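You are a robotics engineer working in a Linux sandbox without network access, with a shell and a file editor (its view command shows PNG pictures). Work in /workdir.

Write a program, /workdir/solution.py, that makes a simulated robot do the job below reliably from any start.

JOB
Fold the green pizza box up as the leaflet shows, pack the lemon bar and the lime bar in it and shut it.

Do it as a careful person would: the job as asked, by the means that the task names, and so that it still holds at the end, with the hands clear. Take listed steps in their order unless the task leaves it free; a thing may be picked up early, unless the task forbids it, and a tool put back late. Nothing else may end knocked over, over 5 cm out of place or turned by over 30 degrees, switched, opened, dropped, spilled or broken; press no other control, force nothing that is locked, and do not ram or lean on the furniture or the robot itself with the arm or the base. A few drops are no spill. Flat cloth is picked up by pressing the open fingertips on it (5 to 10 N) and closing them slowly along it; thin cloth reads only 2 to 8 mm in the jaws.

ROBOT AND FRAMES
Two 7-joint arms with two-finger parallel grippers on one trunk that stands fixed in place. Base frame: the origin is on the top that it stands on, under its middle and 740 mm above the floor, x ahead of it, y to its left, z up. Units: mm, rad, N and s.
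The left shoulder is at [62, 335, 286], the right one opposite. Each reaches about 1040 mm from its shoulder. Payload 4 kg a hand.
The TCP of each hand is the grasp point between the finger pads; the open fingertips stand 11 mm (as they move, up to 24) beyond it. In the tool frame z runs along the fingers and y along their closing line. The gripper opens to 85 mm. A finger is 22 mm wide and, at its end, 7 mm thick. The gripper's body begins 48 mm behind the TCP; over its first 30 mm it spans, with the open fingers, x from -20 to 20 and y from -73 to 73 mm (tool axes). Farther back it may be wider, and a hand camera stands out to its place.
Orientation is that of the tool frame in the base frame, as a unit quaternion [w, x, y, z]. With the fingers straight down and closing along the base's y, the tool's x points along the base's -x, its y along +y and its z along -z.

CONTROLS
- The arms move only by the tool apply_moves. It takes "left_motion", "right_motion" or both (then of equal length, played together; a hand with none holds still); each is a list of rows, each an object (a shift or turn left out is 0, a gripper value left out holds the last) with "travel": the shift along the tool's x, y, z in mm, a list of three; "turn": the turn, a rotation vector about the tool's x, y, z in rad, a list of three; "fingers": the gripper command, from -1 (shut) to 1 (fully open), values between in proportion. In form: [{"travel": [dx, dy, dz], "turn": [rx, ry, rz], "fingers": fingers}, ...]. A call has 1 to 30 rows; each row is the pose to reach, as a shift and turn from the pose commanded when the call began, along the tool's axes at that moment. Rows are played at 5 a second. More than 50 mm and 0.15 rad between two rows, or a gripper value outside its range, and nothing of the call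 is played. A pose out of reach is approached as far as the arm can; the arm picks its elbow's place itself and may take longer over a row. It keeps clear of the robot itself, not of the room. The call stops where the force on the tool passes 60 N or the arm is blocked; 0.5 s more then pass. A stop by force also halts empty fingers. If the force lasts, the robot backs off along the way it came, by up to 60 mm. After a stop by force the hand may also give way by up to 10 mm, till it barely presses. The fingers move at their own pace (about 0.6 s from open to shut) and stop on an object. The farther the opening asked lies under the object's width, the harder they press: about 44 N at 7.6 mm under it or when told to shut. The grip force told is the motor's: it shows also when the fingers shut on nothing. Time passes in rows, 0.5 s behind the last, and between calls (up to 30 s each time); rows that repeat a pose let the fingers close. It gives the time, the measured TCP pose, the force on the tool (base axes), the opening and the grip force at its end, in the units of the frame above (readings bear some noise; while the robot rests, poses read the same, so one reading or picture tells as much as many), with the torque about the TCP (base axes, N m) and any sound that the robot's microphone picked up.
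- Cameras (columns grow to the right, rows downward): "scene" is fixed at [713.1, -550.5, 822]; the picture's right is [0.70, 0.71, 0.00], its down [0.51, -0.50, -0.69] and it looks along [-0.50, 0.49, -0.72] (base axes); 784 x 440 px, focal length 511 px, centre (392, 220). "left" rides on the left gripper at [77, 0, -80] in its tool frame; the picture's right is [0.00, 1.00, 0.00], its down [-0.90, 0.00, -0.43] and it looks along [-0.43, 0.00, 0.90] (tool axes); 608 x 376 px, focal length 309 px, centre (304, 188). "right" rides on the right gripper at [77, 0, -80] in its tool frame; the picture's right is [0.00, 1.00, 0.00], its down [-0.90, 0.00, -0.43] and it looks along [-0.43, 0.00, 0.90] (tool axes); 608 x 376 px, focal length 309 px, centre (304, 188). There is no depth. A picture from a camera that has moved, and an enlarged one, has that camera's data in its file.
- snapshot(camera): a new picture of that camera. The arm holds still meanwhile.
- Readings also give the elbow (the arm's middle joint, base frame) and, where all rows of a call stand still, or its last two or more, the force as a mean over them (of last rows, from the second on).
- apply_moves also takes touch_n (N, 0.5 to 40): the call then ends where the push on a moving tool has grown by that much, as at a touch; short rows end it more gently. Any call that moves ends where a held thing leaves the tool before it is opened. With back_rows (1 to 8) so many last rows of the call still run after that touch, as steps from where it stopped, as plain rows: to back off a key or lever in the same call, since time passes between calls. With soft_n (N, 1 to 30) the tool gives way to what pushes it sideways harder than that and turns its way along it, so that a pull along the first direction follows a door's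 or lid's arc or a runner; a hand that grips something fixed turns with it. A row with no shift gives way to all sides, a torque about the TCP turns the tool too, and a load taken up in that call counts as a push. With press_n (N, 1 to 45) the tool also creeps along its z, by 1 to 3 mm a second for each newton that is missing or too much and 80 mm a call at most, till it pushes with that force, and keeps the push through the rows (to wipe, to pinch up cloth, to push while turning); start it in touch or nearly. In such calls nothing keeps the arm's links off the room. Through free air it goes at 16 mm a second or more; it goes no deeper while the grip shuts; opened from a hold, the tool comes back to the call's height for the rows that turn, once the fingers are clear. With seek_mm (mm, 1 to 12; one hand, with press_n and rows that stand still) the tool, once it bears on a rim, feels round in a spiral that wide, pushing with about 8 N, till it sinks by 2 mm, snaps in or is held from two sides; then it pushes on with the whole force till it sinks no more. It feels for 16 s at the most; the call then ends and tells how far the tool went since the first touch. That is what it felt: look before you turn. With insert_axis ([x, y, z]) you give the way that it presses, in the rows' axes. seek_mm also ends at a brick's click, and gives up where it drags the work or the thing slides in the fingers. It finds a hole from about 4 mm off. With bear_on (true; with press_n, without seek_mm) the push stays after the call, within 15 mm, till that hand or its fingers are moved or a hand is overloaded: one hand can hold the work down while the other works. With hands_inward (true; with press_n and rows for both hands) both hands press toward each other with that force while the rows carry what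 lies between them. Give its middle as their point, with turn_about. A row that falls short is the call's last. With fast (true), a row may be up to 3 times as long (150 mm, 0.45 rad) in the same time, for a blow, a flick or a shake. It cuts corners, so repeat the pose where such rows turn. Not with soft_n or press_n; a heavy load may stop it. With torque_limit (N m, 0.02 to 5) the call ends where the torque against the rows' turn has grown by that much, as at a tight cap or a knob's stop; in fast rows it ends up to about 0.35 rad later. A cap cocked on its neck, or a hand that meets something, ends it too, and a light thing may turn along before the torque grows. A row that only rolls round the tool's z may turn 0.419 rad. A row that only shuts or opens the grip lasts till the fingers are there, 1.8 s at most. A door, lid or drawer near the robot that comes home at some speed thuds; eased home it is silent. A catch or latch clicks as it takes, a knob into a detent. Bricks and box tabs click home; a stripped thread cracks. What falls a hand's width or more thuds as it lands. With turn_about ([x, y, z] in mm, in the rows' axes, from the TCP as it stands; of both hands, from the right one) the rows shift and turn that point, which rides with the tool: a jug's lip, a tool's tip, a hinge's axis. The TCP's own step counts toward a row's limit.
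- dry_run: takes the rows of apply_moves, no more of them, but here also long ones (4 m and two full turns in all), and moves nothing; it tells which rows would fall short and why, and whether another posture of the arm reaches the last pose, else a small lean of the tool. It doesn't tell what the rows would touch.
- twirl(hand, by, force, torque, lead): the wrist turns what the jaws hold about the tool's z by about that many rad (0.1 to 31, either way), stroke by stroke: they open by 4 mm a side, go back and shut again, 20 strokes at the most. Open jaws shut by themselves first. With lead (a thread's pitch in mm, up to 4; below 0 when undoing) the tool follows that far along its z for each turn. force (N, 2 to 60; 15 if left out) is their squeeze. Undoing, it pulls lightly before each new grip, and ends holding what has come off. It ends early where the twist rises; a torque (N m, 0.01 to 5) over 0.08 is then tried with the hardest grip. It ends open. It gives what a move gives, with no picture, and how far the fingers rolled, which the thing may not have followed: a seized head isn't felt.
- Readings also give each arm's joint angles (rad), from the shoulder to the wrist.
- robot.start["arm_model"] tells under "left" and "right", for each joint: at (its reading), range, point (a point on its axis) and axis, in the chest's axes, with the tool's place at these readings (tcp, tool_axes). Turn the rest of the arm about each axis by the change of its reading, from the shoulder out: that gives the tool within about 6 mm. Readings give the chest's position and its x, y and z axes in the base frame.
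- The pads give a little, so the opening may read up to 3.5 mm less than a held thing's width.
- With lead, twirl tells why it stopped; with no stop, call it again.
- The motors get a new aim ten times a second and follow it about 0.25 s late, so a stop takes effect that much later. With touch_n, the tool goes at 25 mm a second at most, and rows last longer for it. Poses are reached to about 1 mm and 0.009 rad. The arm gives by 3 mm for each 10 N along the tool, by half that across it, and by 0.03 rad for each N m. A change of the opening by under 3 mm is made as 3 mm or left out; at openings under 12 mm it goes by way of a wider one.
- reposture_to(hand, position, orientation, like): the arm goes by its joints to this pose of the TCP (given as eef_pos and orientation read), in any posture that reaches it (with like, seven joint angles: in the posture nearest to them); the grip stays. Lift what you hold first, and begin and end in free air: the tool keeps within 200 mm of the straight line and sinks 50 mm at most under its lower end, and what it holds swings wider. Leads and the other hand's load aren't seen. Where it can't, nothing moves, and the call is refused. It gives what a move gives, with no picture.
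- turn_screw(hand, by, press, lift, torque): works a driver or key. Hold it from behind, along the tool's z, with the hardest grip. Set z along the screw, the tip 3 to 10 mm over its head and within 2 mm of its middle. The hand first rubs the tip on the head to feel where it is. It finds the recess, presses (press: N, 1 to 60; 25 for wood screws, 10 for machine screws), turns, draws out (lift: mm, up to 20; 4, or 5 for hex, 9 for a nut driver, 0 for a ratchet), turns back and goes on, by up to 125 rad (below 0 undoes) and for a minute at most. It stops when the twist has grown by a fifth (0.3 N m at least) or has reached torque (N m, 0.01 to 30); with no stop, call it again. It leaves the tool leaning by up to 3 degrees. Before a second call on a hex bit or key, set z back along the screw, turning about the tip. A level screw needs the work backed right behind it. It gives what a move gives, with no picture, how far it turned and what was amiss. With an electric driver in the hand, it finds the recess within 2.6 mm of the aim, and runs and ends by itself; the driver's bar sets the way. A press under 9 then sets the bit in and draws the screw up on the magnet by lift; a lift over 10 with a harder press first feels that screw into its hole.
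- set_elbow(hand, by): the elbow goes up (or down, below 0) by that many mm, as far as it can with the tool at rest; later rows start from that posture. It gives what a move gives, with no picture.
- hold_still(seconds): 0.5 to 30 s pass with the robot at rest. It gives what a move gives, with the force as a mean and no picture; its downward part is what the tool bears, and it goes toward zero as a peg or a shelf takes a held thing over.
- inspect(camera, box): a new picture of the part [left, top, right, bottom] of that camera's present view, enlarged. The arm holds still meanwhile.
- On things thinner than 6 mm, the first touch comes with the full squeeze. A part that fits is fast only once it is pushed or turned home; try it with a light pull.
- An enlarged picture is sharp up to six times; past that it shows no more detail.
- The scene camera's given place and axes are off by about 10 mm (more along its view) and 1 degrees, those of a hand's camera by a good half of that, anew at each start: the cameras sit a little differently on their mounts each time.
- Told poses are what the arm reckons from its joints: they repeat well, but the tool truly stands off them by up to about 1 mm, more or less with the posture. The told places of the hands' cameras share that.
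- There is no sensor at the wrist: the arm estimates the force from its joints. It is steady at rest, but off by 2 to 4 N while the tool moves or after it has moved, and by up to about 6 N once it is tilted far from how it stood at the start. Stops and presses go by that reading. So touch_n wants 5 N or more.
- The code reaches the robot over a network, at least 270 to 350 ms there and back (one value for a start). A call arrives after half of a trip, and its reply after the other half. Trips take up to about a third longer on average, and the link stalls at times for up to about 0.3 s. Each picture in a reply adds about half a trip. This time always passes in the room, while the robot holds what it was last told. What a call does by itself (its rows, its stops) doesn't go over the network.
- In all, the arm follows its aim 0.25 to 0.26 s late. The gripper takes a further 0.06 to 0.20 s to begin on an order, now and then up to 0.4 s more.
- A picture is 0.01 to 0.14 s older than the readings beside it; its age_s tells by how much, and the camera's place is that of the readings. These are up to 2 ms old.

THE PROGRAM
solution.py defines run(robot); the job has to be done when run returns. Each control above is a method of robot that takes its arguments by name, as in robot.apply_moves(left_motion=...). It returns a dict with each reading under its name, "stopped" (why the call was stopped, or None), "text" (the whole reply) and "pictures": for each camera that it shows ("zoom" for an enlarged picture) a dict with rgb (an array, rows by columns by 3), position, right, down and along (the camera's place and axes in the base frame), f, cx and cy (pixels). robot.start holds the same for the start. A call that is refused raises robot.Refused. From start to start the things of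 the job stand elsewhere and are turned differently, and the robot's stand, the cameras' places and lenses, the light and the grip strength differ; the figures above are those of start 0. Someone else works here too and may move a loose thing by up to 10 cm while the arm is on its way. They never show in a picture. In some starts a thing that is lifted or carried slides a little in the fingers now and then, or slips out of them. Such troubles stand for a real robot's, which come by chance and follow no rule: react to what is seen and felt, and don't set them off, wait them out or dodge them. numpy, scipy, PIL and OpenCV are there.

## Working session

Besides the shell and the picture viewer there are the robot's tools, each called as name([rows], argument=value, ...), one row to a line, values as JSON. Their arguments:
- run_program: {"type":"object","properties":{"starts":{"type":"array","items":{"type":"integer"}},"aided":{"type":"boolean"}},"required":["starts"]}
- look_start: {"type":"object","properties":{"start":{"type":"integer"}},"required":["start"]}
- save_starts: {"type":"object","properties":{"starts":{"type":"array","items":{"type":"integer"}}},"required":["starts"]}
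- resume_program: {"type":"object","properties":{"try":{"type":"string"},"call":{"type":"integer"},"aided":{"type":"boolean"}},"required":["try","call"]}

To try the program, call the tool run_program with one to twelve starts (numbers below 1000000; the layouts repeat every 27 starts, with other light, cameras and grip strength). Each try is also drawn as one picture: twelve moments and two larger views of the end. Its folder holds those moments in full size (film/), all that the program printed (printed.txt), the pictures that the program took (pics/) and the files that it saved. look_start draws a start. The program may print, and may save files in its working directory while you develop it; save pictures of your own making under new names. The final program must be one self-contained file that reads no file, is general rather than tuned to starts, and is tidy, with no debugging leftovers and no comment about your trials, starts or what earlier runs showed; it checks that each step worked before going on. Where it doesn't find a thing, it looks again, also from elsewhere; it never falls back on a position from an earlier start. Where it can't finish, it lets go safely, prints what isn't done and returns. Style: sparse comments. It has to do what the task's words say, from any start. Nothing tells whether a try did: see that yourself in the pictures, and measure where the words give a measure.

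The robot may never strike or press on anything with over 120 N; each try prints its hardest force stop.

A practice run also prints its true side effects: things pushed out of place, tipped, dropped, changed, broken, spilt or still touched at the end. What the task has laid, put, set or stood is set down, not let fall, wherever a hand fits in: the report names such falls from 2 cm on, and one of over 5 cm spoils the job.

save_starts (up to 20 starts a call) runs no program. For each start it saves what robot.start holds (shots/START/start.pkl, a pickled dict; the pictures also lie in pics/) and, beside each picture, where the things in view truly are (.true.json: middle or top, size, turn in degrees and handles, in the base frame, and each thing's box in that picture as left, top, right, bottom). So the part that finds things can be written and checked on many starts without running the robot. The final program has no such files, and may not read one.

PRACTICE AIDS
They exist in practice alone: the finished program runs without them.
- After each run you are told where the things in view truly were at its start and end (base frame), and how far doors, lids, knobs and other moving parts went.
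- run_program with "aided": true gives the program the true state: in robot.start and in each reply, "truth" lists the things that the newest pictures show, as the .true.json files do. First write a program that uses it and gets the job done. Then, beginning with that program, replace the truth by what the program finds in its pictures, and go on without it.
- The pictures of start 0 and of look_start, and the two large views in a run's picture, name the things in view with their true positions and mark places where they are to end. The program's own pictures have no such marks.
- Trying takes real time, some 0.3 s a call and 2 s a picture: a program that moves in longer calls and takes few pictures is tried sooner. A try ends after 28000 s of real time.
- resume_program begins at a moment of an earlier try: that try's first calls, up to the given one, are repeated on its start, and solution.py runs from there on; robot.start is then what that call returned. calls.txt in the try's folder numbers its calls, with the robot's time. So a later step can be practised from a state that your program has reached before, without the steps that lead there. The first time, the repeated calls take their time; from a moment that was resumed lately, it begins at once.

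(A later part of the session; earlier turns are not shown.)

```bash
cd /workdir; cat src/d_jobs.py
```

```text
# ---------------------------------------------------------------- the steps of the job, in the box frame

HOVER = 144.0
SIDES, WINGS = ([(kind, sx) for sx in (-1, 1)] for kind in ("side", "wing"))
EARS = [("ear", sx, sy) for sx in (-1, 1) for sy in (-1, 1)]
SIDES_UP = {**dict.fromkeys(SIDES, 92), **dict.fromkeys(EARS, -35)}
EARS_IN = {**dict.fromkeys(SIDES, 89), **dict.fromkeys(EARS, 90)}
TRAY = {**EARS_IN, "front": 90, "rim": 81, "inner": 98}
LID_READY = {**TRAY, **dict.fromkeys(WINGS, 61), "flap": 100}
OPEN_BOX = {**LID_READY, "back": 40}
SHUT_BOX = {**LID_READY, **dict.fromkeys(WINGS, 88), "back": 90, "lid": 90}
HINGES = {name: (-60 if name in EARS else 0, 125) for name in PANELS if name != "floor"}


class Way(NamedTuple):
    """A manner in which one hand can play its part: key poses from hovering on, and what the step makes its rows from."""
    poses: list
    at: object
    cost: float
    line: float = 0.0
    footing: tuple = ()


def over(pose):
    return pose.raised(max(HOVER - pose.p[2], 50))


def toward(heading, length):
    return length * np.array([cos(heading), sin(heading)])


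def stances(leans):
    """Tool orientations that lean about one of their own axes only, so that the pads bear on a face or an edge."""
    for heading in range(0, 360, 45):
        yield tool(heading), 0.0
        for lean, way in itertools.product(leans, range(0, 360, 90)):
            yield tool(heading, toward(heading + way, lean)), (lean / 20) ** 2


def holders(places, angles, leans=(10, 18)):
    """Ways to press the card onto the table at one of the places (x, y, cost, line)."""
    walls = cKDTree(box_points(angles, 6))
    for (x, y, cost, line), (R, strain) in itertools.product(places, stances(leans)):
        q = tip_at(x, y, CARD, R)
        centres, radii = balls_of([q])
        if (walls.query(centres[0, 4:])[0] - radii[4:]).min() > 3:
            yield Way([over(q), q], q, cost + 0.6 * strain, line, (x, y, 0))


class Step:
    """parts: the ways for each hand; shapes: the box as it passes; result: the angles that it should leave;
    watch: the hinges to look at afterwards, with their ranges."""
    result, watch, seen_from_afar = {}, {}, False

    def done(self, angles):
        return True

    def falls_back(self, angles):
        """Whether the stage before has to be done again when this step has failed."""
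        return False


class Fold(Step):
    """Lifts a panel by its edge and bends it well past upright, since the crease springs back."""

    def __init__(self, panel, hinge, length, before, bend, least, lines, holds):
        self.name, self.panel, self.hinge, self.length, self.bend, self.least = "folding up a " + (panel if panel == "flap" else panel[0]), panel, hinge, length, bend, least
        self.ears = [ear for ear in EARS if panel == ("side", ear[1])]
        self.shapes = [{**before, panel: a, **dict.fromkeys(self.ears, b)} for a, b in ((20, 0), (55, 0), (90, -40))]
        self.result = {panel: least + 6, **dict.fromkeys(self.ears, -35)}
        self.watch = {panel: (0, 112), **dict.fromkeys(self.ears, (-60, 5))}
        places = [(*place([u, v, 0], hinge)[:2], abs(v) / 120, v) for u, v in holds]
        self.parts = [list(self.workers(lines)), list(holders(places, {**before, **dict.fromkeys(SIDES, 92)}))]

    def workers(self, lines):
        for v, heading, lean in itertools.product(lines, (0, 180), (0, -10, 10, -19, 19)):
            def at(u, z, v=v, heading=heading, lean=lean):
                R = tool(heading, (np.clip((z - 10 - u) / 3, 0, 10) * (z > 10), lean))
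                return Pose([u, v, z + 6.5 * abs(sin(lean))] - R @ [-11 * cos(heading), 0, tip_reach(0)], R).placed(self.hinge)
            poses = [over(at(self.length + 5, 0)), at(self.length + 5, 0), at(-24, 3), at(*self.arc(80)), at(*self.arc(self.bend))]
            yield Way(poses, at, abs(v) / 150 + (lean / 18) ** 2, v)

    def arc(self, a):
        r = self.length - 9
        return r * cos(a) + 1.5 * sin(a), max(4, 1.5 + r * sin(a) - 1.5 * cos(a))

    def perform(self, angles, attempt, hand, holder):
        at, length, now = hand.at, self.length, angles.get(self.panel, 0)
        holder.hold(38)
        if now < 45:
            table = hand.feel_table(lambda z: at(-24, z)) - 0.4 * attempt
            hand.go(15, at(-24, 8), at(length + 5, 8), at(length + 5, table))
            depth = hand.push(lambda d: at(length - d, table), 12)
            r = length - depth
            hand.go(12, *[at(r * cos(a), r * sin(a) + table) for a in (10, 20, 30)], at(length + 5, 22), at(length + 5, table))
            stroke, bend = [at(r, table), at(r - 1, 6), at(r - 4, 12), at(r - 9, 19)], self.bend
        else:
            hand.go(30, at(length + 5, 27))
            stroke, bend = [], self.bend + (6 if now > 0.8 * self.least else 0)
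        hand.go(8, *stroke, *[at(*self.arc(a)) for a in np.linspace(42, bend, 11)])
        hand.arms.wait(5)
        hand.go(20, *[at(*self.arc(a)) for a in np.arange(bend - 25, 60, -25)], at(length - 5, 0.8 * length))

    def done(self, angles):
        return angles.get(self.panel, 0) >= self.least


class Ear(Step):
    """Sweeps an ear inward with the closed fingers, then sets its side upright again."""

    def __init__(self, panel):
        self.name, self.panel, (_, self.sx, self.sy) = "turning an ear in", panel, panel
        self.shapes, self.result, self.watch = [SIDES_UP, EARS_IN], {panel: 90, ("side", self.sx): 89}, {panel: (-60, 125)}
        places = [(-42 * self.sx, 0, 0, 0), (0, -45 * self.sy, 0, 0), (0, 200 if self.sy < 0 else -125, 0.2, 0)]
        self.parts = [list(self.workers()), list(holders(places, EARS_IN, (12,)))]

    def workers(self):
        mirror = np.array([self.sx, self.sy])
        for R, strain in stances((12,)):
            tip, root = (np.array([[x, y, z] for x in (-11, 11) for y in (-half, half)]) @ R[:2].T * mirror for half, z in ((6.5, 0), (14, -34)))
            overhang = [(tip @ toward(a, 1)).min() - (root @ toward(a, 1)).min() for a in (15, 30, 45, 60)]

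            def touch(point, normal, z, R=R, tip=tip, root=root):
                pads = np.r_[tip, tip + 0.85 * root.mean(0)]
                return tip_at(*mirror * (point + normal * (CARD / 2 - (pads @ normal).min())), z, R)

            def at(a, touch=touch):
                return touch([81, 78] + toward(a + 90, np.interp(a, [-40, 0], [36, 46])), toward(a, 1), np.interp(a, [-10, 60], [15, 25]))
            yield Way([over(at(-62)), at(-62), at(45), at(156)], (at, touch), strain + np.mean(np.maximum(overhang, 0)) / 3)

    def perform(self, angles, attempt, hand, holder):
        (at, touch), now = hand.at, angles.get(self.panel, 0)
        holder.hold(32)
        start, bend = min(now - 27, 45), 155 + (7 if now > 70 else 0)
        hand.go(30, over(at(start)), at(start))
        hand.go(12, *[at(a) for a in np.linspace(start, bend, 14)])
        hand.arms.wait(3)
        hand.go(18, *[at(a) for a in (135, 115, 95, 75, 55)])
        push = lambda u, z: touch([SIDE_X + u, 45], toward(0, 1), z)
        hand.go(25, at(55).raised(45), push(18, 63), push(18, 33))
        hand.go(10, push(-1, 33), push(-1, 33), push(-1, 33), push(18, 33))

    def done(self, angles):
        return angles.get(self.panel, 0) >= 84


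class LiftFront(Step):
    """Takes the whole front flap off the table by friction on its side edge."""
    name, result, watch = "lifting the front wall", {"front": 20}, {"front": (0, 60)}
    shapes = [{**EARS_IN, "front": a} for a in (12, 50)]

    def __init__(self):
        ways = []
        for sx, heading, lean in itertools.product((-1, 1), (0, 180), (0, -8, 8, -14, 14)):
            def at(d, a, z=0.0, sx=sx, R=tool(heading, (0, lean)), edge=-11 * cos(heading)):
                return tip_at(71.6 + d, -END_Y - 92 * cos(a), z + 92 * sin(a), R, edge).mirrored(sx)
            ways.append(Way([over(at(8, 0)), at(8, 0), at(-18, 0), at(-6, 50)], at, (lean / 16) ** 2, 0, (50 * sx, -170, 0)))
        self.parts = [ways, list(holders([(0, -10, 0, 0), (0, 30, 0.3, 0)], EARS_IN))]

    def perform(self, angles, attempt, hand, holder):
        at = hand.at
        holder.hold(38)
        table = hand.feel_table(lambda z: at(-18, 0, z)) - 0.4 * attempt
        depth = 5 + 1.5 * attempt
        hand.go(12, at(-18, 0, 7), at(5, 0, 7), at(5, 0, table))
        hand.go(6, at(1 - depth, 0, table))
        hand.go(11, *[at(-depth, a) for a in (10, 20, 35, 50)])
        hand.arms.wait(1.5)
        hand.go(20, at(8, 50))

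    def done(self, angles):
        return angles.get("front", 0) >= 13


class Roll(Step):
    """Stands the front wall up, wipes its rim over and draws the inner wall down against the ears."""
    name, watch = "rolling the front wall over", {"front": (0, 95)}
    result, shapes = {"front": 90, "rim": 75, "inner": 104}, [{**EARS_IN, "front": a} for a in (20, 55)]

    def __init__(self):
        ways = []
        for x, heading, lean in itertools.product((-20, 20), (270, 90), (0, -8, 8)):
            def at(u, z, x=x, R=tool(heading, (lean, 0)), edge=11 * sin(heading)):
                return tip_at(x, -END_Y - u, z, R, edge)
            ways.append(Way([over(at(115, 0)), at(115, 15), at(0, 80), at(-60, 45), at(-19, 28)], at, (lean / 10) ** 2))
        self.parts = [ways, list(holders([(x, y, 0, 0) for x in (-30, 30) for y in (58, 170)], EARS_IN))]

    def perform(self, angles, attempt, hand, holder):
        at = hand.at
        holder.hold(35)
        hand.go(30, at(115, 15))
        if angles["front"] < 35:
            hand.go(10, *[at(108 * cos(a), 80 * sin(a)) for a in (18, 35, 45, 55, 65, 75, 85)], at(1.5, 80))
        else:
            hand.go(10, at(50, 15), at(20, 32), at(3, 40), at(1.5, 70))
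        hand.go(6, *[at(-1.5 * cos(a) - 28 * sin(a), 52.5 + 28 * cos(a) - 1.5 * sin(a)) for a in range(15, 76, 15)], at(-56, 64))
        hand.go(4, at(-54, 54), at(-44, 49), at(-37, 44), at(-31, 39), at(-26, 34), at(-22, 30), at(-19, 28))
        hand.arms.wait(3)
        hand.go(10, at(-42, 28), at(-60, 45))

    def done(self, angles):
        return angles["front"] > 80

    def falls_back(self, angles):
        return angles["front"] < 12


class Lock(Step):
    """Presses on the rim till both tabs have clicked into their slots."""
    name, result, shapes = "locking the front wall", {name: TRAY[name] for name in Roll.result}, [TRAY]

    def __init__(self):
        presses = [(lambda x, z, R=R: tip_at(x, 5 - END_Y, z, R), strain) for R, strain in stances((10,)) if abs(R[1, 2]) < 0.01]
        self.parts = [[Way([over(at(0, 50)), at(-40, 50), at(40, 50)], at, strain) for at, strain in presses]]
        self.clicks = self.rounds = 0

    def perform(self, angles, attempt, hand):
        for x in (0, -40, 40):
            hand.go(30, hand.at(x, 64))
            for z in range(52, 36, -3):
                self.clicks = hand.arms.heard.count("click")
                if self.clicks > 1 or hand.force()[2] > 30:
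                    break
                hand.go(4, hand.at(x, z))
            hand.go(12, hand.at(x, 64))
            if self.clicks > 1:
                break
        self.rounds += 1

    def done(self, angles):
        return self.clicks > 1 or self.rounds > 1

    def falls_back(self, angles):
        return self.rounds > 0


@functools.cache
def pinches(wall):
    """Ways to hold a standing wall between the pads."""
    hinge = (0, 3.5 - END_Y, -90) if wall == "front" else (SIDE_X * wall[1], 0, 90 - 90 * wall[1])
    ways = []
    for v, heading, lean in itertools.product((-42, 0, 42), (90, 270), (0, -10, 10, -20, 20)):
        q = Pose(np.array([0, v, 43.0]), tool(heading, (0, lean)), 30).placed(hinge)
        ways.append(Way([over(q), q], q, abs(v) / 200 + (lean / 22) ** 2))
    return ways


class RaiseBack(Step):
    """One hand tips the tray so that the other gets behind the lid's end and swings lid and back wall up."""
    name, result, watch = "raising the back wall", {"back": 40}, {"back": (0, 70)}
    seen_from_afar = True
    shapes = [{**LID_READY, "back": a} for a in (8, 30, 60, 90)]

    def __init__(self):
        ways = []
        for x, heading, lean in itertools.product((-20, 20), (90, 270), (0, -8, 8, -16, 16)):
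            def at(u, z, x=x, R=tool(heading, (lean, 12)), edge=-11 * sin(heading)):
                return Pose(np.array([x, END_Y + u, z]) - R @ [edge, 0, tip_reach(0) - 14], R)
            ways.append(Way([over(at(225, 43)), at(225, 43), at(*self.arc(50)), at(*self.arc(95))], at, (lean / 20) ** 2))
        self.parts = [ways, pinches("front")]

    @staticmethod
    def arc(a):
        return 202 * cos(a) + 1.5 * sin(a), 1.5 + 202 * sin(a)

    def perform(self, angles, attempt, hand, holder):
        at, grip, foot = hand.at, holder.at.opened(2), np.array([0, -83, 0])
        tipped = lambda a: Pose(foot + turn([a, 0, 0]) @ (grip.p - foot), turn([a, 0, 0]) @ grip.R, 2)
        holder.pinch()
        hand.go(30, at(225, 43))
        holder.go(5, *map(tipped, (3, 6, 9)))
        hand.go(6, at(198.5 - 1.5 * attempt, 43))
        holder.go(5, *map(tipped, (6, 3, 0)))
        hand.go(20, *[at(*self.arc(a)) for a in (18, 25, 35, 45, 55, 65, 75, 85, 95)])
        hand.arms.wait(5)
        hand.go(20, *[at(*self.arc(a)) for a in range(80, 29, -10)], at(215, 100))

    def done(self, angles):
        return angles.get("back", 0) > 25


def bar_grip(lean):
    """A way to hold a bar by its long sides, in its own frame."""
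    q = tip_at(0, 0, 7, tool(0, (lean, 0)), w=46).opened(66)
    return Way([over(q), q], q, (lean / 22) ** 2)


def grip_strain(things, pose, spots):
    centres, radii = balls_of([pose])
    gap = things.query(place_all(centres[0], spots), distance_upper_bound=80)[0] - radii
    return strain(gap[:, 4:].min(1), 10) + strain(gap[:, :4].min(1) + 6, 6)


BAR_GRIPS = [bar_grip(lean) for lean in (0, -10, 10, -20, 20)]


class Pack(Step):
    """Sets a bar down in the tray; ways has each grip twice, half a turn apart."""
    name, shapes = "packing the bars", [OPEN_BOX]

    def __init__(self, y):
        self.slot, box = np.array([0, y, 0.0]), cKDTree(box_points(OPEN_BOX, 8))

        def placed(way, turned):
            poses = [q.opened(54).raised(CARD).placed((0, y, turned)) for q in way.poses]
            return way._replace(poses=poses, cost=way.cost + grip_strain(box, poses[1], np.zeros((1, 3)))[0] / 2)
        self.ways = [[placed(way, turned) for turned in (0, 180)] for way in BAR_GRIPS]
        self.parts = [sum(self.ways, [])]

    def spot(self, box):
        return np.r_[place(self.slot, box)[:2], box[2]]

    def holds(self, box, bar):
        corners = unplace(place(bar_points(200), bar), box) - self.slot
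        return (abs(corners[:, :2]) < [SIDE_X, BAR[1] / 2 + 16]).all()


def lid_point(back, lid, along, inward):
    """y and z of a point given along the lid from its hinge and inward from its plane."""
    return np.array([END_Y, CARD / 2]) + toward(back, WALL) + toward(back + lid, along) + toward(back + lid + 90, inward)


class LowerLid(Step):
    """Both hands squeeze the wings inward and carry the lid by them till they stick between the sides."""
    name, watch = "bringing the lid down", {"back": (30, 100), "lid": (0, 92)}
    result, seen_from_afar = {"back": 88, "lid": 60, **dict.fromkeys(WINGS, 88)}, True
    shapes = [{**LID_READY, "back": a, "lid": b} for a, b in ((40, 0), (70, 0), (90, 40))]
    COURSE = ((50, 0, 0), (60, 0, 0), (70, 0, 0), (80, 5, 0), (88, 10, 0), (90, 20, 0), (90, 28, 5), (90, 36, 10), (90, 44, 12),
              (90, 52, 12), (90, 60, 12), (90, 68, 12), (90, 76, 12))

    def __init__(self):
        self.parts = [list(self.squeezers(sx)) for sx in (-1, 1)]

    def squeezers(self, sx):
        for heading, out, lean in itertools.product((0, 180), (12, 4), (0, -10, 10)):
            def at(x, back, lid, ahead=0, R=tool(heading, (out, lean)), edge=-11 * cos(heading)):
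                y, z = lid_point(back, lid, 122, 24)
                return Pose(np.array([x, y - ahead, z]) - R @ [edge, 0, tip_reach(0)], R).mirrored(sx)
            poses = [at(110, 40, 0).raised(55), at(110, 40, 0), at(66, 40, 0), at(66, 90, 20), at(66, 90, 76, 12), at(95, 90, 76, 12)]
            yield Way(poses, at, (lean / 12) ** 2 + (12 - out) / 12)

    def perform(self, angles, attempt, *hands):
        def both(step, *course):
            hands[0].together(hands[1], step, *([hand.at(*point) for point in course] for hand in hands))

        back, lid = angles["back"], angles.get("lid", 0)
        both(30, (110, back, lid))
        both(8, (66, back, lid))
        both(11, *[(66, *point) for point in self.COURSE if point[0] + point[1] > back + lid + 4])
        hands[0].arms.wait(5)
        both(8, (95, *self.COURSE[-1]))

    def done(self, angles):
        return angles.get("back", 0) + angles.get("lid", 0) > 135


class PressLid(Step):
    """Presses the lid home with one finger."""
    name, watch, shapes = "shutting the lid", {"lid": (20, 95)}, [SHUT_BOX]
    result, seen_from_afar = {name: SHUT_BOX[name] for name in ("back", "lid", *WINGS)}, True

    def __init__(self):
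        ways = []
        for R, strain in stances((12,)):
            def at(a, R=R):
                y, z = lid_point(90, a, 122, -CARD / 2)
                return tip_at(0, y, z + 8 * cos(a), R)
            ways.append(Way([at(40).raised(20), at(60), at(92)], at, strain))
        self.parts = [ways]

    def perform(self, angles, attempt, hand):
        hand.touch(18, 8, *map(hand.at, (50, 62, 70, 76, 82, 87, 90, 92)))
        hand.arms.wait(5)
        hand.go(6, hand.pose().raised(12))

    def done(self, angles):
        return angles.get("back", 0) + angles.get("lid", 0) > 174

    def falls_back(self, angles):
        return angles.get("back", 0) + angles.get("lid", 0) < 135


SIDE_HOLDS = [(-121, -50), (-121, 0), (-121, 50), (-85, -62), (-85, 62)]


def stages():
    """The leaflet's order; the steps of one stage may come in any order."""
    return [
        [Fold(("side", sx), (SIDE_X * sx, 0, 90 - 90 * sx), WALL, {}, 165, 86, (-50, 0, 50), SIDE_HOLDS) for sx in (-1, 1)],
        [Ear(ear) for ear in EARS],
        [LiftFront()], [Roll()], [Lock()],
        [Fold(("wing", sx), (LID_X * sx, 215, 90 - 90 * sx), FLAP, TRAY, 110, 52, (-22, 35), [(-112, v) for v in (-45, 0, 45)]) for sx in (-1, 1)],
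        [Fold("flap", (0, FLAP_Y, 90), FLAP, {**LID_READY, "flap": 0}, 175, 96, (-35, 0, 35), [(-110, v) for v in (-35, 0, 35)])],
        [RaiseBack()], [Pack(44)], [Pack(-19)], [LowerLid()], [PressLid()],
    ]
```

```bash
cd /workdir; cat src/e_plan.py src/f_pilot.py
```

```text
# ---------------------------------------------------------------- planning: where the box has to lie, and which hand does what

def strain(margin, easy):
    return np.where(margin < 0, np.inf, 1.5 * np.clip(1 - margin / easy, 0, 1) ** 2)


def body(hand, p, R, w):
    """Balls of the hand and its arm, their radii, the slack of the joints and the roll of the last."""
    shape = hand_balls(w)
    elbow, wrist, roll, slack = arm_shape(hand, p, R)
    arm, radii = arm_balls(hand, elbow, wrist)
    return np.concatenate([p[..., None, :] + shape[:, :3] @ R.swapaxes(-1, -2), arm], -2), np.r_[shape[:, 3], radii], slack, roll


def box_gap(room, shapes, spots):
    """Room round the box at each spot; below zero also where it would hang too far over the table's edge."""
    points = np.unique(np.round(np.vstack([box_points(shape, 30, filled=False) for shape in shapes])), axis=0)
    gap = room.support(spots) - 60
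    for flat in (True, False):
        chosen, at = points[(points[:, 2] < 4) == flat], np.flatnonzero(gap > -20)
        if len(chosen):
            gap[at] = np.minimum(gap[at], room.gap(place_all(chosen, spots[at]), flat).min(1, initial=99) - 5)
    return gap


def way_cost(room, hand, way, spots):
    """Cost at each spot, and the balls of the arm and the hand's barrel there."""
    p, R = place_all(np.array([q.p for q in way.poses]), spots), yaw(spots[:, 2])[:, None] @ np.array([q.R for q in way.poses])
    elbow, wrist, roll, slack = arm_shape(hand, p, R)
    cost = way.cost + room.shunned[hand, id(way.at)] + strain(np.where(np.ptp(roll, axis=1) < 180, slack.min(1), -1), 35)
    if way.footing:
        cost += strain(room.support(place_all(np.array(way.footing, float), spots)) - 12, 12)
    at = np.flatnonzero(cost < np.inf)
    balls, radii, _, _ = body(hand, p[at], R[at], max(q.w for q in way.poses))
    cost[at] += strain((room.gap(balls) - radii).min((1, 2)) - 4, 25)
    barrel = np.stack([p - 215 * R[..., 2], p - 120 * R[..., 2]], -2)
    return cost, np.concatenate([arm_balls(hand, elbow, wrist)[0], barrel], -2).astype(np.float32)


def in_step(a, b):
    k = np.arange(max(len(a.poses), len(b.poses)))
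    return np.minimum(k, len(a.poses) - 1), np.minimum(k, len(b.poses) - 1)


def pairings(step):
    """(cost, index, index) of the ways in which the two hands keep clear of each other."""
    if not hasattr(step, "pairs"):
        balls = [[balls_of(way.poses) for way in part] for part in step.parts]
        step.pairs = []
        for (i, a), (j, b) in itertools.product(*map(enumerate, step.parts)):
            if abs(a.line - b.line) < 120:
                k, m = in_step(a, b)
                gap = ball_gap(balls[0][i][0][k], balls[0][i][1], balls[1][j][0][m], balls[1][j][1]).min()
                if gap > 2:
                    step.pairs.append((float(strain(gap, 16)) + ((a.line - b.line) / 80) ** 2, i, j))
        step.pairs.sort(key=lambda pair: pair[0] + step.parts[0][pair[1]].cost + step.parts[1][pair[2]].cost)
    return step.pairs


def cast(room, step, spots):
    """The least cost of a step with the box at each spot, and the hands and ways that give it."""
    total, roles = strain(box_gap(room, step.shapes, spots), 15), [None] * len(spots)
    at = np.flatnonzero(total < np.inf)
    best, chosen, options = np.full(len(at), np.inf), np.zeros(len(at), int), []
    cost_of = functools.cache(lambda hand, part, i: way_cost(room, hand, step.parts[part][i], spots[at]))
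    pairs = pairings(step) if len(step.parts) > 1 else [(0, i, None) for i in range(len(step.parts[0]))]
    for (cost, i, j), hand in itertools.product(pairs if len(at) else [], HANDS):
        own, arm = cost_of(hand, 0, i)
        option = {hand: step.parts[0][i]}
        if j is not None and (own + cost < best).any():
            option[OTHER[hand]] = step.parts[1][j]
            other, other_arm = cost_of(OTHER[hand], 1, j)
            own = own + other + cost
            near, (k, m), radii = np.flatnonzero(own < best), in_step(*option.values()), np.r_[[55] * 8, 45, 45]
            own[near] += strain(ball_gap(arm[near][:, k], radii, other_arm[near][:, m], radii).min(1), 30)
        if len(option) == len(step.parts):
            chosen[own < best], best = len(options), np.minimum(own, best)
            options.append(option)
    total[at] += best
    for s, k in zip(at[best < np.inf], chosen[best < np.inf]):
        roles[s] = options[k]
    return total, roles


def bar_gap(points, spot):
    local = unplace(points, spot)
    return norm(np.maximum(abs(local) - BAR * [0.5, 0.5, 1], 0))


def shift_cost(a, b):
    d = a[..., None, :] - b
    return 3 + norm(d[..., :2]) / 120 + abs(wrap(d[..., 2])) / 30


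class Plan:
    """The cost of every step at every station of a grid, and of all that is left from there on."""

    def __init__(self, room, spot, order):
        grid = np.mgrid[60:361:15, -330:331:22, -60:61:12].reshape(3, -1).T + np.array([0, 0, round(spot[2] / 180) * 180.0])
        grid = grid[box_gap(room, [SIDES_UP], grid) > 0]
        casts = {step: cast(room, step, grid) for stage in order for step in stage}
        useful = np.min([cost for cost, _ in casts.values()], 0) < np.inf
        self.room, self.order, self.stations, self.ruled_out = room, order, grid[useful], []
        self.own = {step: cost[useful] for step, (cost, _) in casts.items()}
        self.roles = {step: list(itertools.compress(roles, useful)) for step, (_, roles) in casts.items()}

    def reckon(self, bars):
        """Bars that lie in a step's way add to its cost, for they have to be put aside."""
        self.known, self.cost = {}, {}
        for step, own in self.own.items():
            at = np.flatnonzero(own < np.inf)
            self.cost[step] = own.copy()
            self.cost[step][at] += self.hindrance(step, self.stations[at], bars)

    def hindrance(self, step, spots, bars):
        points = place_all(box_points(step.shapes[0], 40, filled=False), spots)
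        failures = sum(6.0 * (norm(spots - spot) < 45) for failed, spot in self.ruled_out if failed is step)
        return failures + sum(0.6 * (bar_gap(points, bar).min(1) < 25) for bar in bars)

    def rule_out(self, step, spot):
        self.ruled_out.append((step, spot))
        raise Trouble(step.name + " is not possible here")

    def pending(self, left):
        return next(([step for step in stage if step in left] for stage in self.order if left.intersection(stage)), [])

    def ahead(self, left):
        """Cost of the steps that are left, for each station where the next of them may be done."""
        if not left:
            return np.zeros(len(self.stations))
        if left not in self.known:
            self.known[left] = np.min([self.cost[step] + self.onward(left - {step}, self.stations) for step in self.pending(left)], 0)
        return self.known[left]

    def onward(self, left, spots):
        """The same with the box at any spot, from where it may be shifted first."""
        if not left:
            return np.zeros(len(spots))
        ahead = self.ahead(left)
        good = np.argsort(ahead)[:250]
        nearest = cKDTree(self.stations / [15, 22, 12]).query(spots / [15, 22, 12], distance_upper_bound=0.9)[1]
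        return np.minimum(np.r_[ahead, np.inf][nearest], (shift_cost(spots, self.stations[good]) + ahead[good]).min(1, initial=np.inf))

    def choices(self, left, spot, bars, movable):
        """(cost, step, station or None for here, roles) for what to do next, the best first."""
        found = []
        for step in self.pending(left):
            cost, roles = cast(self.room, step, spot[None])
            cost = cost + self.hindrance(step, spot[None], bars) + np.minimum(self.onward(left - {step}, spot[None]), 1e3)
            found.append((cost[0], step, None, roles[0]))
            if movable:
                cost = self.cost[step] + shift_cost(spot, self.stations) + np.minimum(self.onward(left - {step}, self.stations), 1e3)
                found += [(cost[k], step, self.stations[k], self.roles[step][k]) for k in np.argsort(cost)[:60]]
        return sorted((choice for choice in found if choice[0] < np.inf), key=first)


# ---------------------------------------------------------------- finding ways through the room

def polar(hand, pose):
    """Bearing and distance of the wrist from the shoulder, height, roll and lean: moves in these keep the joints in range."""
    _, wrist, roll, _ = arm_shape(hand, pose.p, pose.R)
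    d = wrist - shoulder(hand)
    return np.r_[angle_of(d[0], d[1]), norm(d[:2]), pose.p[2], roll, stance(pose.R)[1]]


def polar_course(hand, corners):
    """Places and orientations of the rows that lead through polar corners."""
    course = []
    for a, b in zip(corners, corners[1:]):
        d, out = b - a, max(a[1], b[1]) + 120
        swing = np.radians(abs(d[0])) * out + abs(d[1]) + np.radians(norm(d[4:])) * WRIST
        n = int(np.ceil(max(np.hypot(swing, d[2]) / 44, (abs(d[0] + d[3]) + norm(d[4:])) / 7.6)))
        course += [a + d * k / n for k in range(1, n + 1)]
    course = np.array(course or corners[-1:])
    R = tool(course[:, 0] + course[:, 3], course[:, 4:])
    return np.c_[shoulder(hand)[:2] + toward(course[:, 0], course[:, 1]).T + WRIST * R[:, :2, 2], course[:, 2]], R


def sweep(hand, a, b):
    return [Pose(p, R, b.w) for p, R in zip(*polar_course(hand, [polar(hand, a), polar(hand, b)]))]


def arrays(poses):
    return np.array([q.p for q in poses]), np.array([q.R for q in poses]), max(q.w for q in poses)


def bodies(hand, poses):
    return body(hand, *arrays(poses))


def perches(room, hand):
    """Poses well above the table from which a hand can look on or keep out of the way."""
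    bearing, out, z, roll = np.mgrid[-108:109:12, 130:500:60, 240:331:90, -135:136:45].reshape(4, -1)
    p, R = np.c_[shoulder(hand)[:2] + toward(bearing, out).T, z], tool(bearing + roll)
    balls, radii, slack, _ = body(hand, p, R, 0)
    usable = (slack > 25) & ((room.gap(balls) - radii).min(1) > 30)
    return p[usable], R[usable], balls[usable], radii


class Flight:
    """A search for the legs that take the hands to their goals one at a time. A state gives each hand's polar place."""

    def __init__(self, pilot, goals, movers):
        self.pilot, self.movers, self.chance = pilot, movers, np.random.default_rng(1)
        ends = pilot.arms.aim, {**pilot.arms.aim, **goals}
        self.w = {h: max(end[h].w for end in ends) for h in HANDS}
        self.start, self.end = ({h: tuple(polar(h, end[h])) for h in HANDS} for end in ends)
        self.funnels = {h: [(end[h].p, max(-20, self.gaps(h, *arrays([end[h]])[:2], state)[0] - 3))
                            for end, state in zip(ends, (self.start, self.end))] for h in HANDS}

    def body(self, hand, p, R):
        balls, radii, slack, _ = body(hand, p, R, self.w[hand])
        load = self.pilot.load.get(hand, np.zeros((0, 3)))
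        return np.concatenate([balls, p[:, None] + load @ R.swapaxes(1, 2)], 1), np.r_[radii, np.zeros(len(load))], slack

    def gaps(self, hand, p, R, state):
        """Room round the arm at each pose; none where the joints can't take it."""
        balls, radii, slack = self.body(hand, p, R)
        other = self.body(OTHER[hand], *polar_course(OTHER[hand], np.array([state[OTHER[hand]]])))
        gap = np.minimum(self.pilot.room.gap(balls), self.pilot.things.query(balls, distance_upper_bound=110)[0]) - radii
        return np.where(slack > -4, np.minimum(gap.min(1), ball_gap(balls, radii, *other[:2]) - 6), -99)

    def leg(self, hand, state, goal, lifts):
        best, loaded = (np.inf, None), hand in self.pilot.load
        for lift in (None, *lifts):
            corners = np.array([state[hand], state[hand], goal, goal])
            corners[1:3, 2] = corners[1:3, 2] if lift is None else corners[:, 2].max() + lift
            p, R = polar_course(hand, corners)
            cost = 0.08 * len(p) + 0.3 * cramped(hand, p, R).sum() + loaded * p[:, 2].max() / 80
            if cost < best[0]:
                gaps = self.gaps(hand, p, R, state)
                least = np.min([np.minimum(6, gap + norm(p - end) / 20) for end, gap in self.funnels[hand]], 0)
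                cost += (np.clip(1 - gaps / (16 if loaded else 35), 0, 1) ** 2).sum() if (gaps > least).all() else np.inf
                best = min(best, (cost, (hand, p, R)), key=first)
        return best

    def legs(self, a, b, lifts=()):
        options = []
        for order in itertools.permutations(h for h in HANDS if a[h] != b[h]):
            state, total, legs = dict(a), 0, []
            for hand in order:
                cost, leg = self.leg(hand, state, b[hand], lifts) if total < np.inf else (total, None)
                state[hand], total, legs = b[hand], total + cost, legs + [leg]
            options.append((total, legs))
        return min(options, key=first)

    def wander(self, state):
        hand = self.chance.choice(self.movers)
        corners = np.array([self.start[hand], self.end[hand], state[hand]])
        via = corners[self.chance.integers(3, size=6), range(6)] + self.chance.normal(0, [22, 110, 0, 25, 3, 3])
        via[2] = self.chance.choice([90, 120, 160, 200] if hand in self.pilot.load else [HOVER, HOVER, 240, 330, 400])
        return {**state, hand: tuple(via)}

    def search(self):
        """Tries the direct courses; if they are blocked or tight, grows chains of random states from both ends."""
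        best, trees = self.legs(self.start, self.end, (0, 30, 60, 110, 180)), ([[self.start]], [[self.end]])
        for k in range(1500):
            if best[0] < 7 + k / 25:
                break
            grown, other = trees[k % 2], trees[1 - k % 2]
            chain = min((grown[i] for i in self.chance.integers(len(grown), size=2)), key=len)
            chain = chain + [self.wander(chain[-1])]
            if self.legs(*chain[-2:])[0] < np.inf:
                grown.append(chain)
                for far in (other[0], other[self.chance.integers(len(other))]):
                    if self.legs(chain[-1], far[-1])[0] < np.inf:
                        states = (chain + far[::-1])[::-1 if k % 2 else 1]
                        costs, legs = zip(*map(self.legs, states, states[1:]))
                        best = min(best, (sum(costs), sum(legs, [])), key=first)
        if best[0] == np.inf:
            raise NoWay("there is no clear way for the hands")
        return best[1]


class Pilot:
    """Moves the hands between the things; load holds the points of a carried bar in the tool frame."""

    def __init__(self, arms, room):
        self.arms, self.room, self.things, self.load = arms, room, None, {}
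        self.perches = {h: perches(room, h) for h in HANDS}

    def perch(self, hand, sight=None, busy=(), elsewhere=False):
        """A pose near the present one, or elsewhere, that sees the points of sight and is clear of the other hand's busy poses."""
        p, R, balls, radii = self.perches[hand]
        now = self.arms.aim[hand]
        roll = arm_shape(hand, p, R)[2] - arm_shape(hand, now.p, now.R)[2]
        cost = (norm(p - now.p) + 3 * abs(roll)) / 2500 + 0.8 * cramped(hand, p, R) + np.maximum(-SIDE[hand] * p[:, 1], 0) / 200
        cost += elsewhere * 1.5 * np.exp(-(norm(p - now.p) + 2 * abs(roll)) / 150)
        if sight is None:
            cost += abs(SIDE[hand] * p[:, 1] - 520) / 300 + abs(p[:, 0] - 380) / 600 - p[:, 2] / 600
        else:
            seen = ((sight - p[:, None]) @ R - LENS) @ turn([0, -LENS_TILT, 0])
            up, across = seen[..., 0] / seen[..., 2], seen[..., 1] / seen[..., 2]
            cost += p[:, 2] / 900 - 2 * ((abs(across) < 0.92) & (up < 0.57) & (up > -0.15)).mean(1)
        other, best = bodies(OTHER[hand], busy)[:2] if busy else None, (np.inf, 0)
        for k in np.argsort(cost):
            if cost[k] > best[0]:
                break
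            best = min(best, (cost[k] + (3 * strain(ball_gap(balls[k], radii, *other).min() - 10, 70) if busy else 0), k))
        if best[0] == np.inf:
            raise NoWay("one hand finds no place clear of the other")
        return Pose(p[best[1]], R[best[1]], now.w if hand in self.load else 0)

    def bring(self, goals, free=HANDS):
        """Takes the hands to their goals; free hands may be sent out of the way, or aside to be untwisted."""
        self.fly(goals, free)
        twisted = [h for h in goals if h in free and self.arms.twisted(h)]
        if twisted:
            self.fly({h: self.perch(h) for h in free}, free)
            for h in twisted:
                self.arms.reposture(h, self.arms.aim[h])
            self.fly(goals, free)

    def fly(self, goals, free):
        widths = {h: q.w for h, q in {**self.arms.aim, **goals}.items()}
        legs = [(h, [Pose(*row, widths[h]) for row in zip(p, R)]) for h, p, R in Flight(self, goals, sorted({*goals, *free})).search()]
        while legs:
            batch = dict([legs.pop(0)])
            if legs and legs[0][0] not in batch and self.apart(dict([*batch.items(), legs[0]])):
                batch.update([legs.pop(0)])
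            self.arms.must(batch, 48, carrying=bool(self.load))
        for hand in goals:
            self.arms.settle([hand])
            if hand not in self.load:
                self.arms.mend_elbow(hand)

    @staticmethod
    def apart(rows):
        n = max(map(len, rows.values()))
        left, right = (bodies(h, rows[h] + rows[h][-1:] * (n - len(rows[h]))) for h in HANDS)
        gaps = ball_gap(*left[:2], *right[:2])
        return gaps.min() > min(30, gaps[0] - 3, gaps[-1] - 3)


class Hand:
    """One hand in its part of a step; it takes and gives poses in the box's frame."""

    def __init__(self, arms, name, way, spot, confirm_box):
        self.arms, self.name, self.at, self.spot, self.confirm_box = arms, name, way.at, spot, confirm_box

    def placed(self, poses):
        return [q.placed(self.spot) for q in poses]

    def go(self, step, *poses):
        self.arms.must({self.name: self.placed(poses)}, step)

    def together(self, other, step, poses, other_poses):
        self.arms.must({self.name: self.placed(poses), other.name: self.placed(other_poses)}, step)

    def touch(self, force, step, *poses):
        """Whether the hand met that force on its way."""
        return self.arms.play({self.name: between([self.arms.aim[self.name], *self.placed(poses)], step)}, touch_n=force) is not None

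    def pose(self):
        p, R, w = self.arms.pose(self.name)
        return Pose(unplace(p, self.spot), yaw(-self.spot[2]) @ R, self.arms.aim[self.name].w)

    def force(self):
        return self.arms.force(self.name) @ yaw(self.spot[2])

    def ease_onto(self, pose, depth):
        rows = between([self.arms.aim[self.name], *self.placed([pose.raised(7)])], 28)
        self.arms.must({self.name: rows + between(self.placed([pose.raised(7), pose.raised(-depth)]), 6)}, 30)

    def hold(self, force):
        self.ease_onto(self.at, 6)
        self.arms.bear_on(self.name, force)
        self.confirm_box()

    def feel_table(self, at):
        """The height to ask for so that the fingertip just clears the table, felt on the card."""
        self.ease_onto(at(CARD), 4.5)
        return self.pose().p[2] - at(CARD - 0.4).p[2] + 0.2

    def push(self, at, force):
        """How deep to aim for that force."""
        idle, outward, depth = self.force(), at(0).p - at(1).p, 6.0
        for _ in range(3):
            self.go(6, at(depth))
            lack = force - (self.force() - idle) @ outward
            depth += np.clip(lack / 1.5, 0, 6)
            if lack < 3:
                break
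        return depth

    def pinch(self):
        self.go(25, self.at)
        self.arms.grip(self.name, 1)
```

```bash
cd /workdir; cat t4.py | head -c 2500; cat t_aid.py; cat lg.sh
```

```text
exec(open('dv.py').read())
W=pickle.load(open('rooms.pkl','rb'))
def room_of(n):
    s,B,H,tb=W[n]; R=Room.__new__(Room); R.build(H); R.table=tb; s=s.copy(); s[2]=s[2]%360 if abs(wrap(s[2]))>90 else wrap(s[2]); return R,s,list(B.values())
def label(st): return type(st).__name__[:3]+(str(getattr(st,"panel",""))[2:3]+str(getattr(st,"panel",""))[-3:-1].replace("'",'').replace(' ','').replace('(','').replace(')',''))
if __name__=='__main__':
  t=time.time(); order=stages(); print([(label(s),[len(p) for p in s.parts],len(pairings(s)) if len(s.parts)>1 else 0) for g in order for s in g],time.time()-t)
  for n in map(int,sys.argv[1:]):
    R,s,B=room_of(n); t=time.time(); P=Plan(R,s,order); t1=time.time()-t; P.reckon(B)
    left=frozenset(P.own); o=f'{n} N{len(P.stations)} {t1:.0f}s {np.round(s)} '; first=True
    bad=[label(k) for k,v in P.own.items() if v.min()==np.inf]
    while left:
        C=P.choices(left,s,B,not first); first=False
        if not C: o+=' STUCK '+label(P.pending(left)[0]); left-={P.pending(left)[0]}; continue
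        c,st,stn,roles=C[0]
        if stn is not None: s=stn; o+=f'\n    ->{s.astype(int).tolist()}'
        o+=f" {label(st)}:{list(roles)[0][0]}{cast(R,st,s[None])[0][0]:.1f}"; left-={st}
    print(o,bad,f'{time.time()-t:.0f}s')


# ---- dev patch: logs, saved views, truth
import pickle, time, traceback
OVERRIDE = False
LOG, SHOTS = [], []
NAMES = {'left side': ('side', -1), 'right side': ('side', 1), 'back wall': 'back', 'front wall': 'front', 'wall top': 'rim', 'inner wall': 'inner', 'lid': 'lid', 'lid flap': 'flap',
         'left lid wing': ('wing', -1), 'right lid wing': ('wing', 1), 'left back ear': ('ear', -1, 1), 'right back ear': ('ear', 1, 1), 'left front ear': ('ear', -1, -1), 'right front ear': ('ear', 1, -1)}
TRUTH = dict(angles={}, bars={}, spot=None, tilt={})
def short(k): return k if isinstance(k, str) else k[0][0] + ''.join('-+'[v > 0] for v in k[1:])
def label(st): return type(st).__name__ + (' ' + short(st.panel) if hasattr(st, 'panel') else '')
def I(v): return ' '.join(str(int(round(x))) for x in v)
def absorb(r):
    old = dict(TRUTH['angles']), TRUTH['spot'], dict(TRUTH['bars']); o = []
    for t in r.get('truth') or []:
        n = t['name']
        if n == 'green pizza box': TRUTH['spot'] = np.r_[t['centre'][:2], wrap(t['yaw'] - 90) + 90]; TRUTH['tilt']['box'] = t.get('tilt')
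        elif n[16:] in NAMES and 'now' in t: TRUTH['angles'][NAMES[n[16:]]] = t['now']
        elif n.endswith(' bar') and n[:-4] in BARS: TRUTH['bars'][n[:-4]] = np.r_[t['centre'][:2], wrap(t['yaw'] - 90, 180)]; TRUTH['tilt'][n] = (t.get('tilt'), t['centre'][2])
    o += [f'{short(k)}={v:.0f}' for k, v in TRUTH['angles'].items() if abs(v - old[0].get(k, 0)) > 0.9]
    if TRUTH['spot'] is not None and (old[1] is None or moved(old[1], TRUTH['spot']) > 0.9): o.append(f"box({I(TRUTH['spot'])})")
    o += [f"{k}({I(v)}){TRUTH['tilt'][k + ' bar']}" for k, v in TRUTH['bars'].items() if k not in old[2] or moved(old[2][k], v) > 1.5]
    return ' '.join(o)
class Spy:
    def __init__(s, robot): s.r, s.start, s.Refused, s.n = robot, robot.start, robot.Refused, 0; absorb(robot.start)
    def __getattr__(s, name):
        def call(**k):
            r = getattr(s.r, name)(**k); s.n += 1; t = absorb(r)
            o = f"  #{s.n} {r.get('time', 0):.0f}s {name[:5]}"
            if name != 'snapshot':
                for h in HANDS:
                    m = k.get(h + '_motion')
                    o += f" |{h[0]}" + (f"*{len(m)} p({I(r[h + '_eef_pos'])}) w{r[h + '_gripper_width']:.0f}/{r[h + '_gripper_force']:.0f}" if m else '') + f" F({I(r[h + '_contact_force'])})"
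                o += ' ' + ' '.join(l[:150] for l in r['text'].split('\n') if l and not l.startswith(('time', 'left_', 'right_', 'chest', 'pictures', 'left joints', 'right joints', 'stops so')))
            if name != 'snapshot' or t: LOG.append(o + (' T: ' + t if t else ''))
            return r
        return call
def spy_on(cls, name, f):
    g = getattr(cls, name)
    def h(self, *a, **k):
        LOG.append(f(self, *a, **k)); flush(); return g(self, *a, **k)
    setattr(cls, name, h)
def flush():
    open('log.txt', 'w').write('\n'.join(LOG) + '\n'); pickle.dump(SHOTS, open('shots.pkl', 'wb'))
def wayinfo(w):
    q = w.poses[1]; hd, ln = stance(q.R); return f'({I(q.p)}) h{hd:.0f} l({I(ln)})'
spy_on(Job, 'do', lambda s, st, roles: f"DO {label(st)} try{s.tries[st]} box({I(s.spot)}) " + ' '.join(f'{h}:{wayinfo(w)}' for h, w in roles.items()))
spy_on(Job, 'drag', lambda s, h, w, sp: f'DRAG {h} {wayinfo(w)} ({I(sp[0])})->({I(sp[-1])}) n{len(sp)}')
spy_on(Job, 'carry', lambda s, n, h, i, k, g, f: f'CARRY {n} {h} {i}/{k} ({I(s.bars[n])})->({I(g())})')
spy_on(Job, 'recover', lambda s, t: f'TROUBLE {t} @' + '<'.join(f.name for f in traceback.extract_tb(t.__traceback__)[::-1][:5]))
spy_on(Job, 'stand_back', lambda s, p, e: f'STANDBACK {e} {s.sought}')
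_shoot = Job.shoot
def shoot(self, hands=HANDS):
    V = _shoot(self, hands)
    SHOTS.append(dict(call=self.arms.robot.n, last={k: v for k, v in self.arms.last.items() if k not in ('pictures', 'truth')}, told=[(v.told, v.f, v.centre) for v in V],
                      mounts=self.mounts.errors.copy(), trust=self.mounts.trust.copy(), spot=self.spot, angles=dict(self.angles), bars=dict(self.bars), by=traceback.extract_stack()[-2].name,
                      step=getattr(self, 'watching', None), truth=pickle.loads(pickle.dumps(TRUTH))))
    return V
Job.shoot = shoot
_make_out = Job.make_out
def make_out(self, views):
    ok = _make_out(self, views)
    if ok: pickle.dump(dict(height=self.room.height, table=self.room.table, spot=self.spot, bars=self.bars), open('room.pkl', 'wb')); LOG.append(f'ROOM box({I(self.spot)}) ' + ' '.join(f'{k}({I(v)})' for k, v in self.bars.items()) + f' table({I(self.room.table.ravel())})')
    return ok
Job.make_out = make_out
_fit, FITS = fit_box, []
def fit_box(*a, **k):
    f = _fit(*a, **k); FITS.append(f); del FITS[:-1]; return f
_study = study
def study(*a):
    f = _study(*a); LOG.append(f'  ~ ({I(f.spot)}) sh{f.share:.2f} d{f.doubt:.1f} ' + ' '.join(f'{short(k)}={f.angles[k]:.0f}±{f.blur[k]:.0f}' for k in a[-1])); return f
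_confirm = Job.confirm_box
def confirm(self):
    try: _confirm(self)
    finally: f = FITS[-1]; LOG.append(f'  ~ confirm {np.round(f.spot - self.spot, 1)} sh{f.share:.2f} d{f.doubt:.1f}')
Job.confirm_box = confirm
_look = Job.look
def look(self, step=Step()):
    self.watching = label(step) if type(step) is not Step else None
    _look(self, step)
    o = 'SEE ' + (label(step) + ' ' + ' '.join(f'{short(k)}={self.angles.get(k, 0):.0f}' for k in step.watch) if self.watching else '')
    if TRUTH['spot'] is not None:
        o += f" err({np.round(self.spot - TRUTH['spot'], 1)}) " + ' '.join(f'{short(k)}:{self.angles.get(k, 0) - v:+.0f}' for k, v in TRUTH['angles'].items() if abs(self.angles.get(k, 0) - v) > 6)
    LOG.append(o if self.watching else '  ' + o); self.watching = None
Job.look = look
_run = run
def run(robot):
    t = time.time()
    try: _run(Spy(robot))
    except Exception: LOG.append(traceback.format_exc()); print(traceback.format_exc(limit=-2)[-300:])
    finally: LOG.append(f'END real {time.time() - t:.0f}s'); flush()
#!/bin/bash
# lg.sh RUN from-pattern nlines
d=$(ls -d runs/$1 | tail -1)
if [ -z "$2" ]; then grep -v '^  #' $d/log.txt | cut -c1-170; else grep -m1 -A${3:-20} -E "$2" $d/log.txt | cut -c1-${4:-230}; fi
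```

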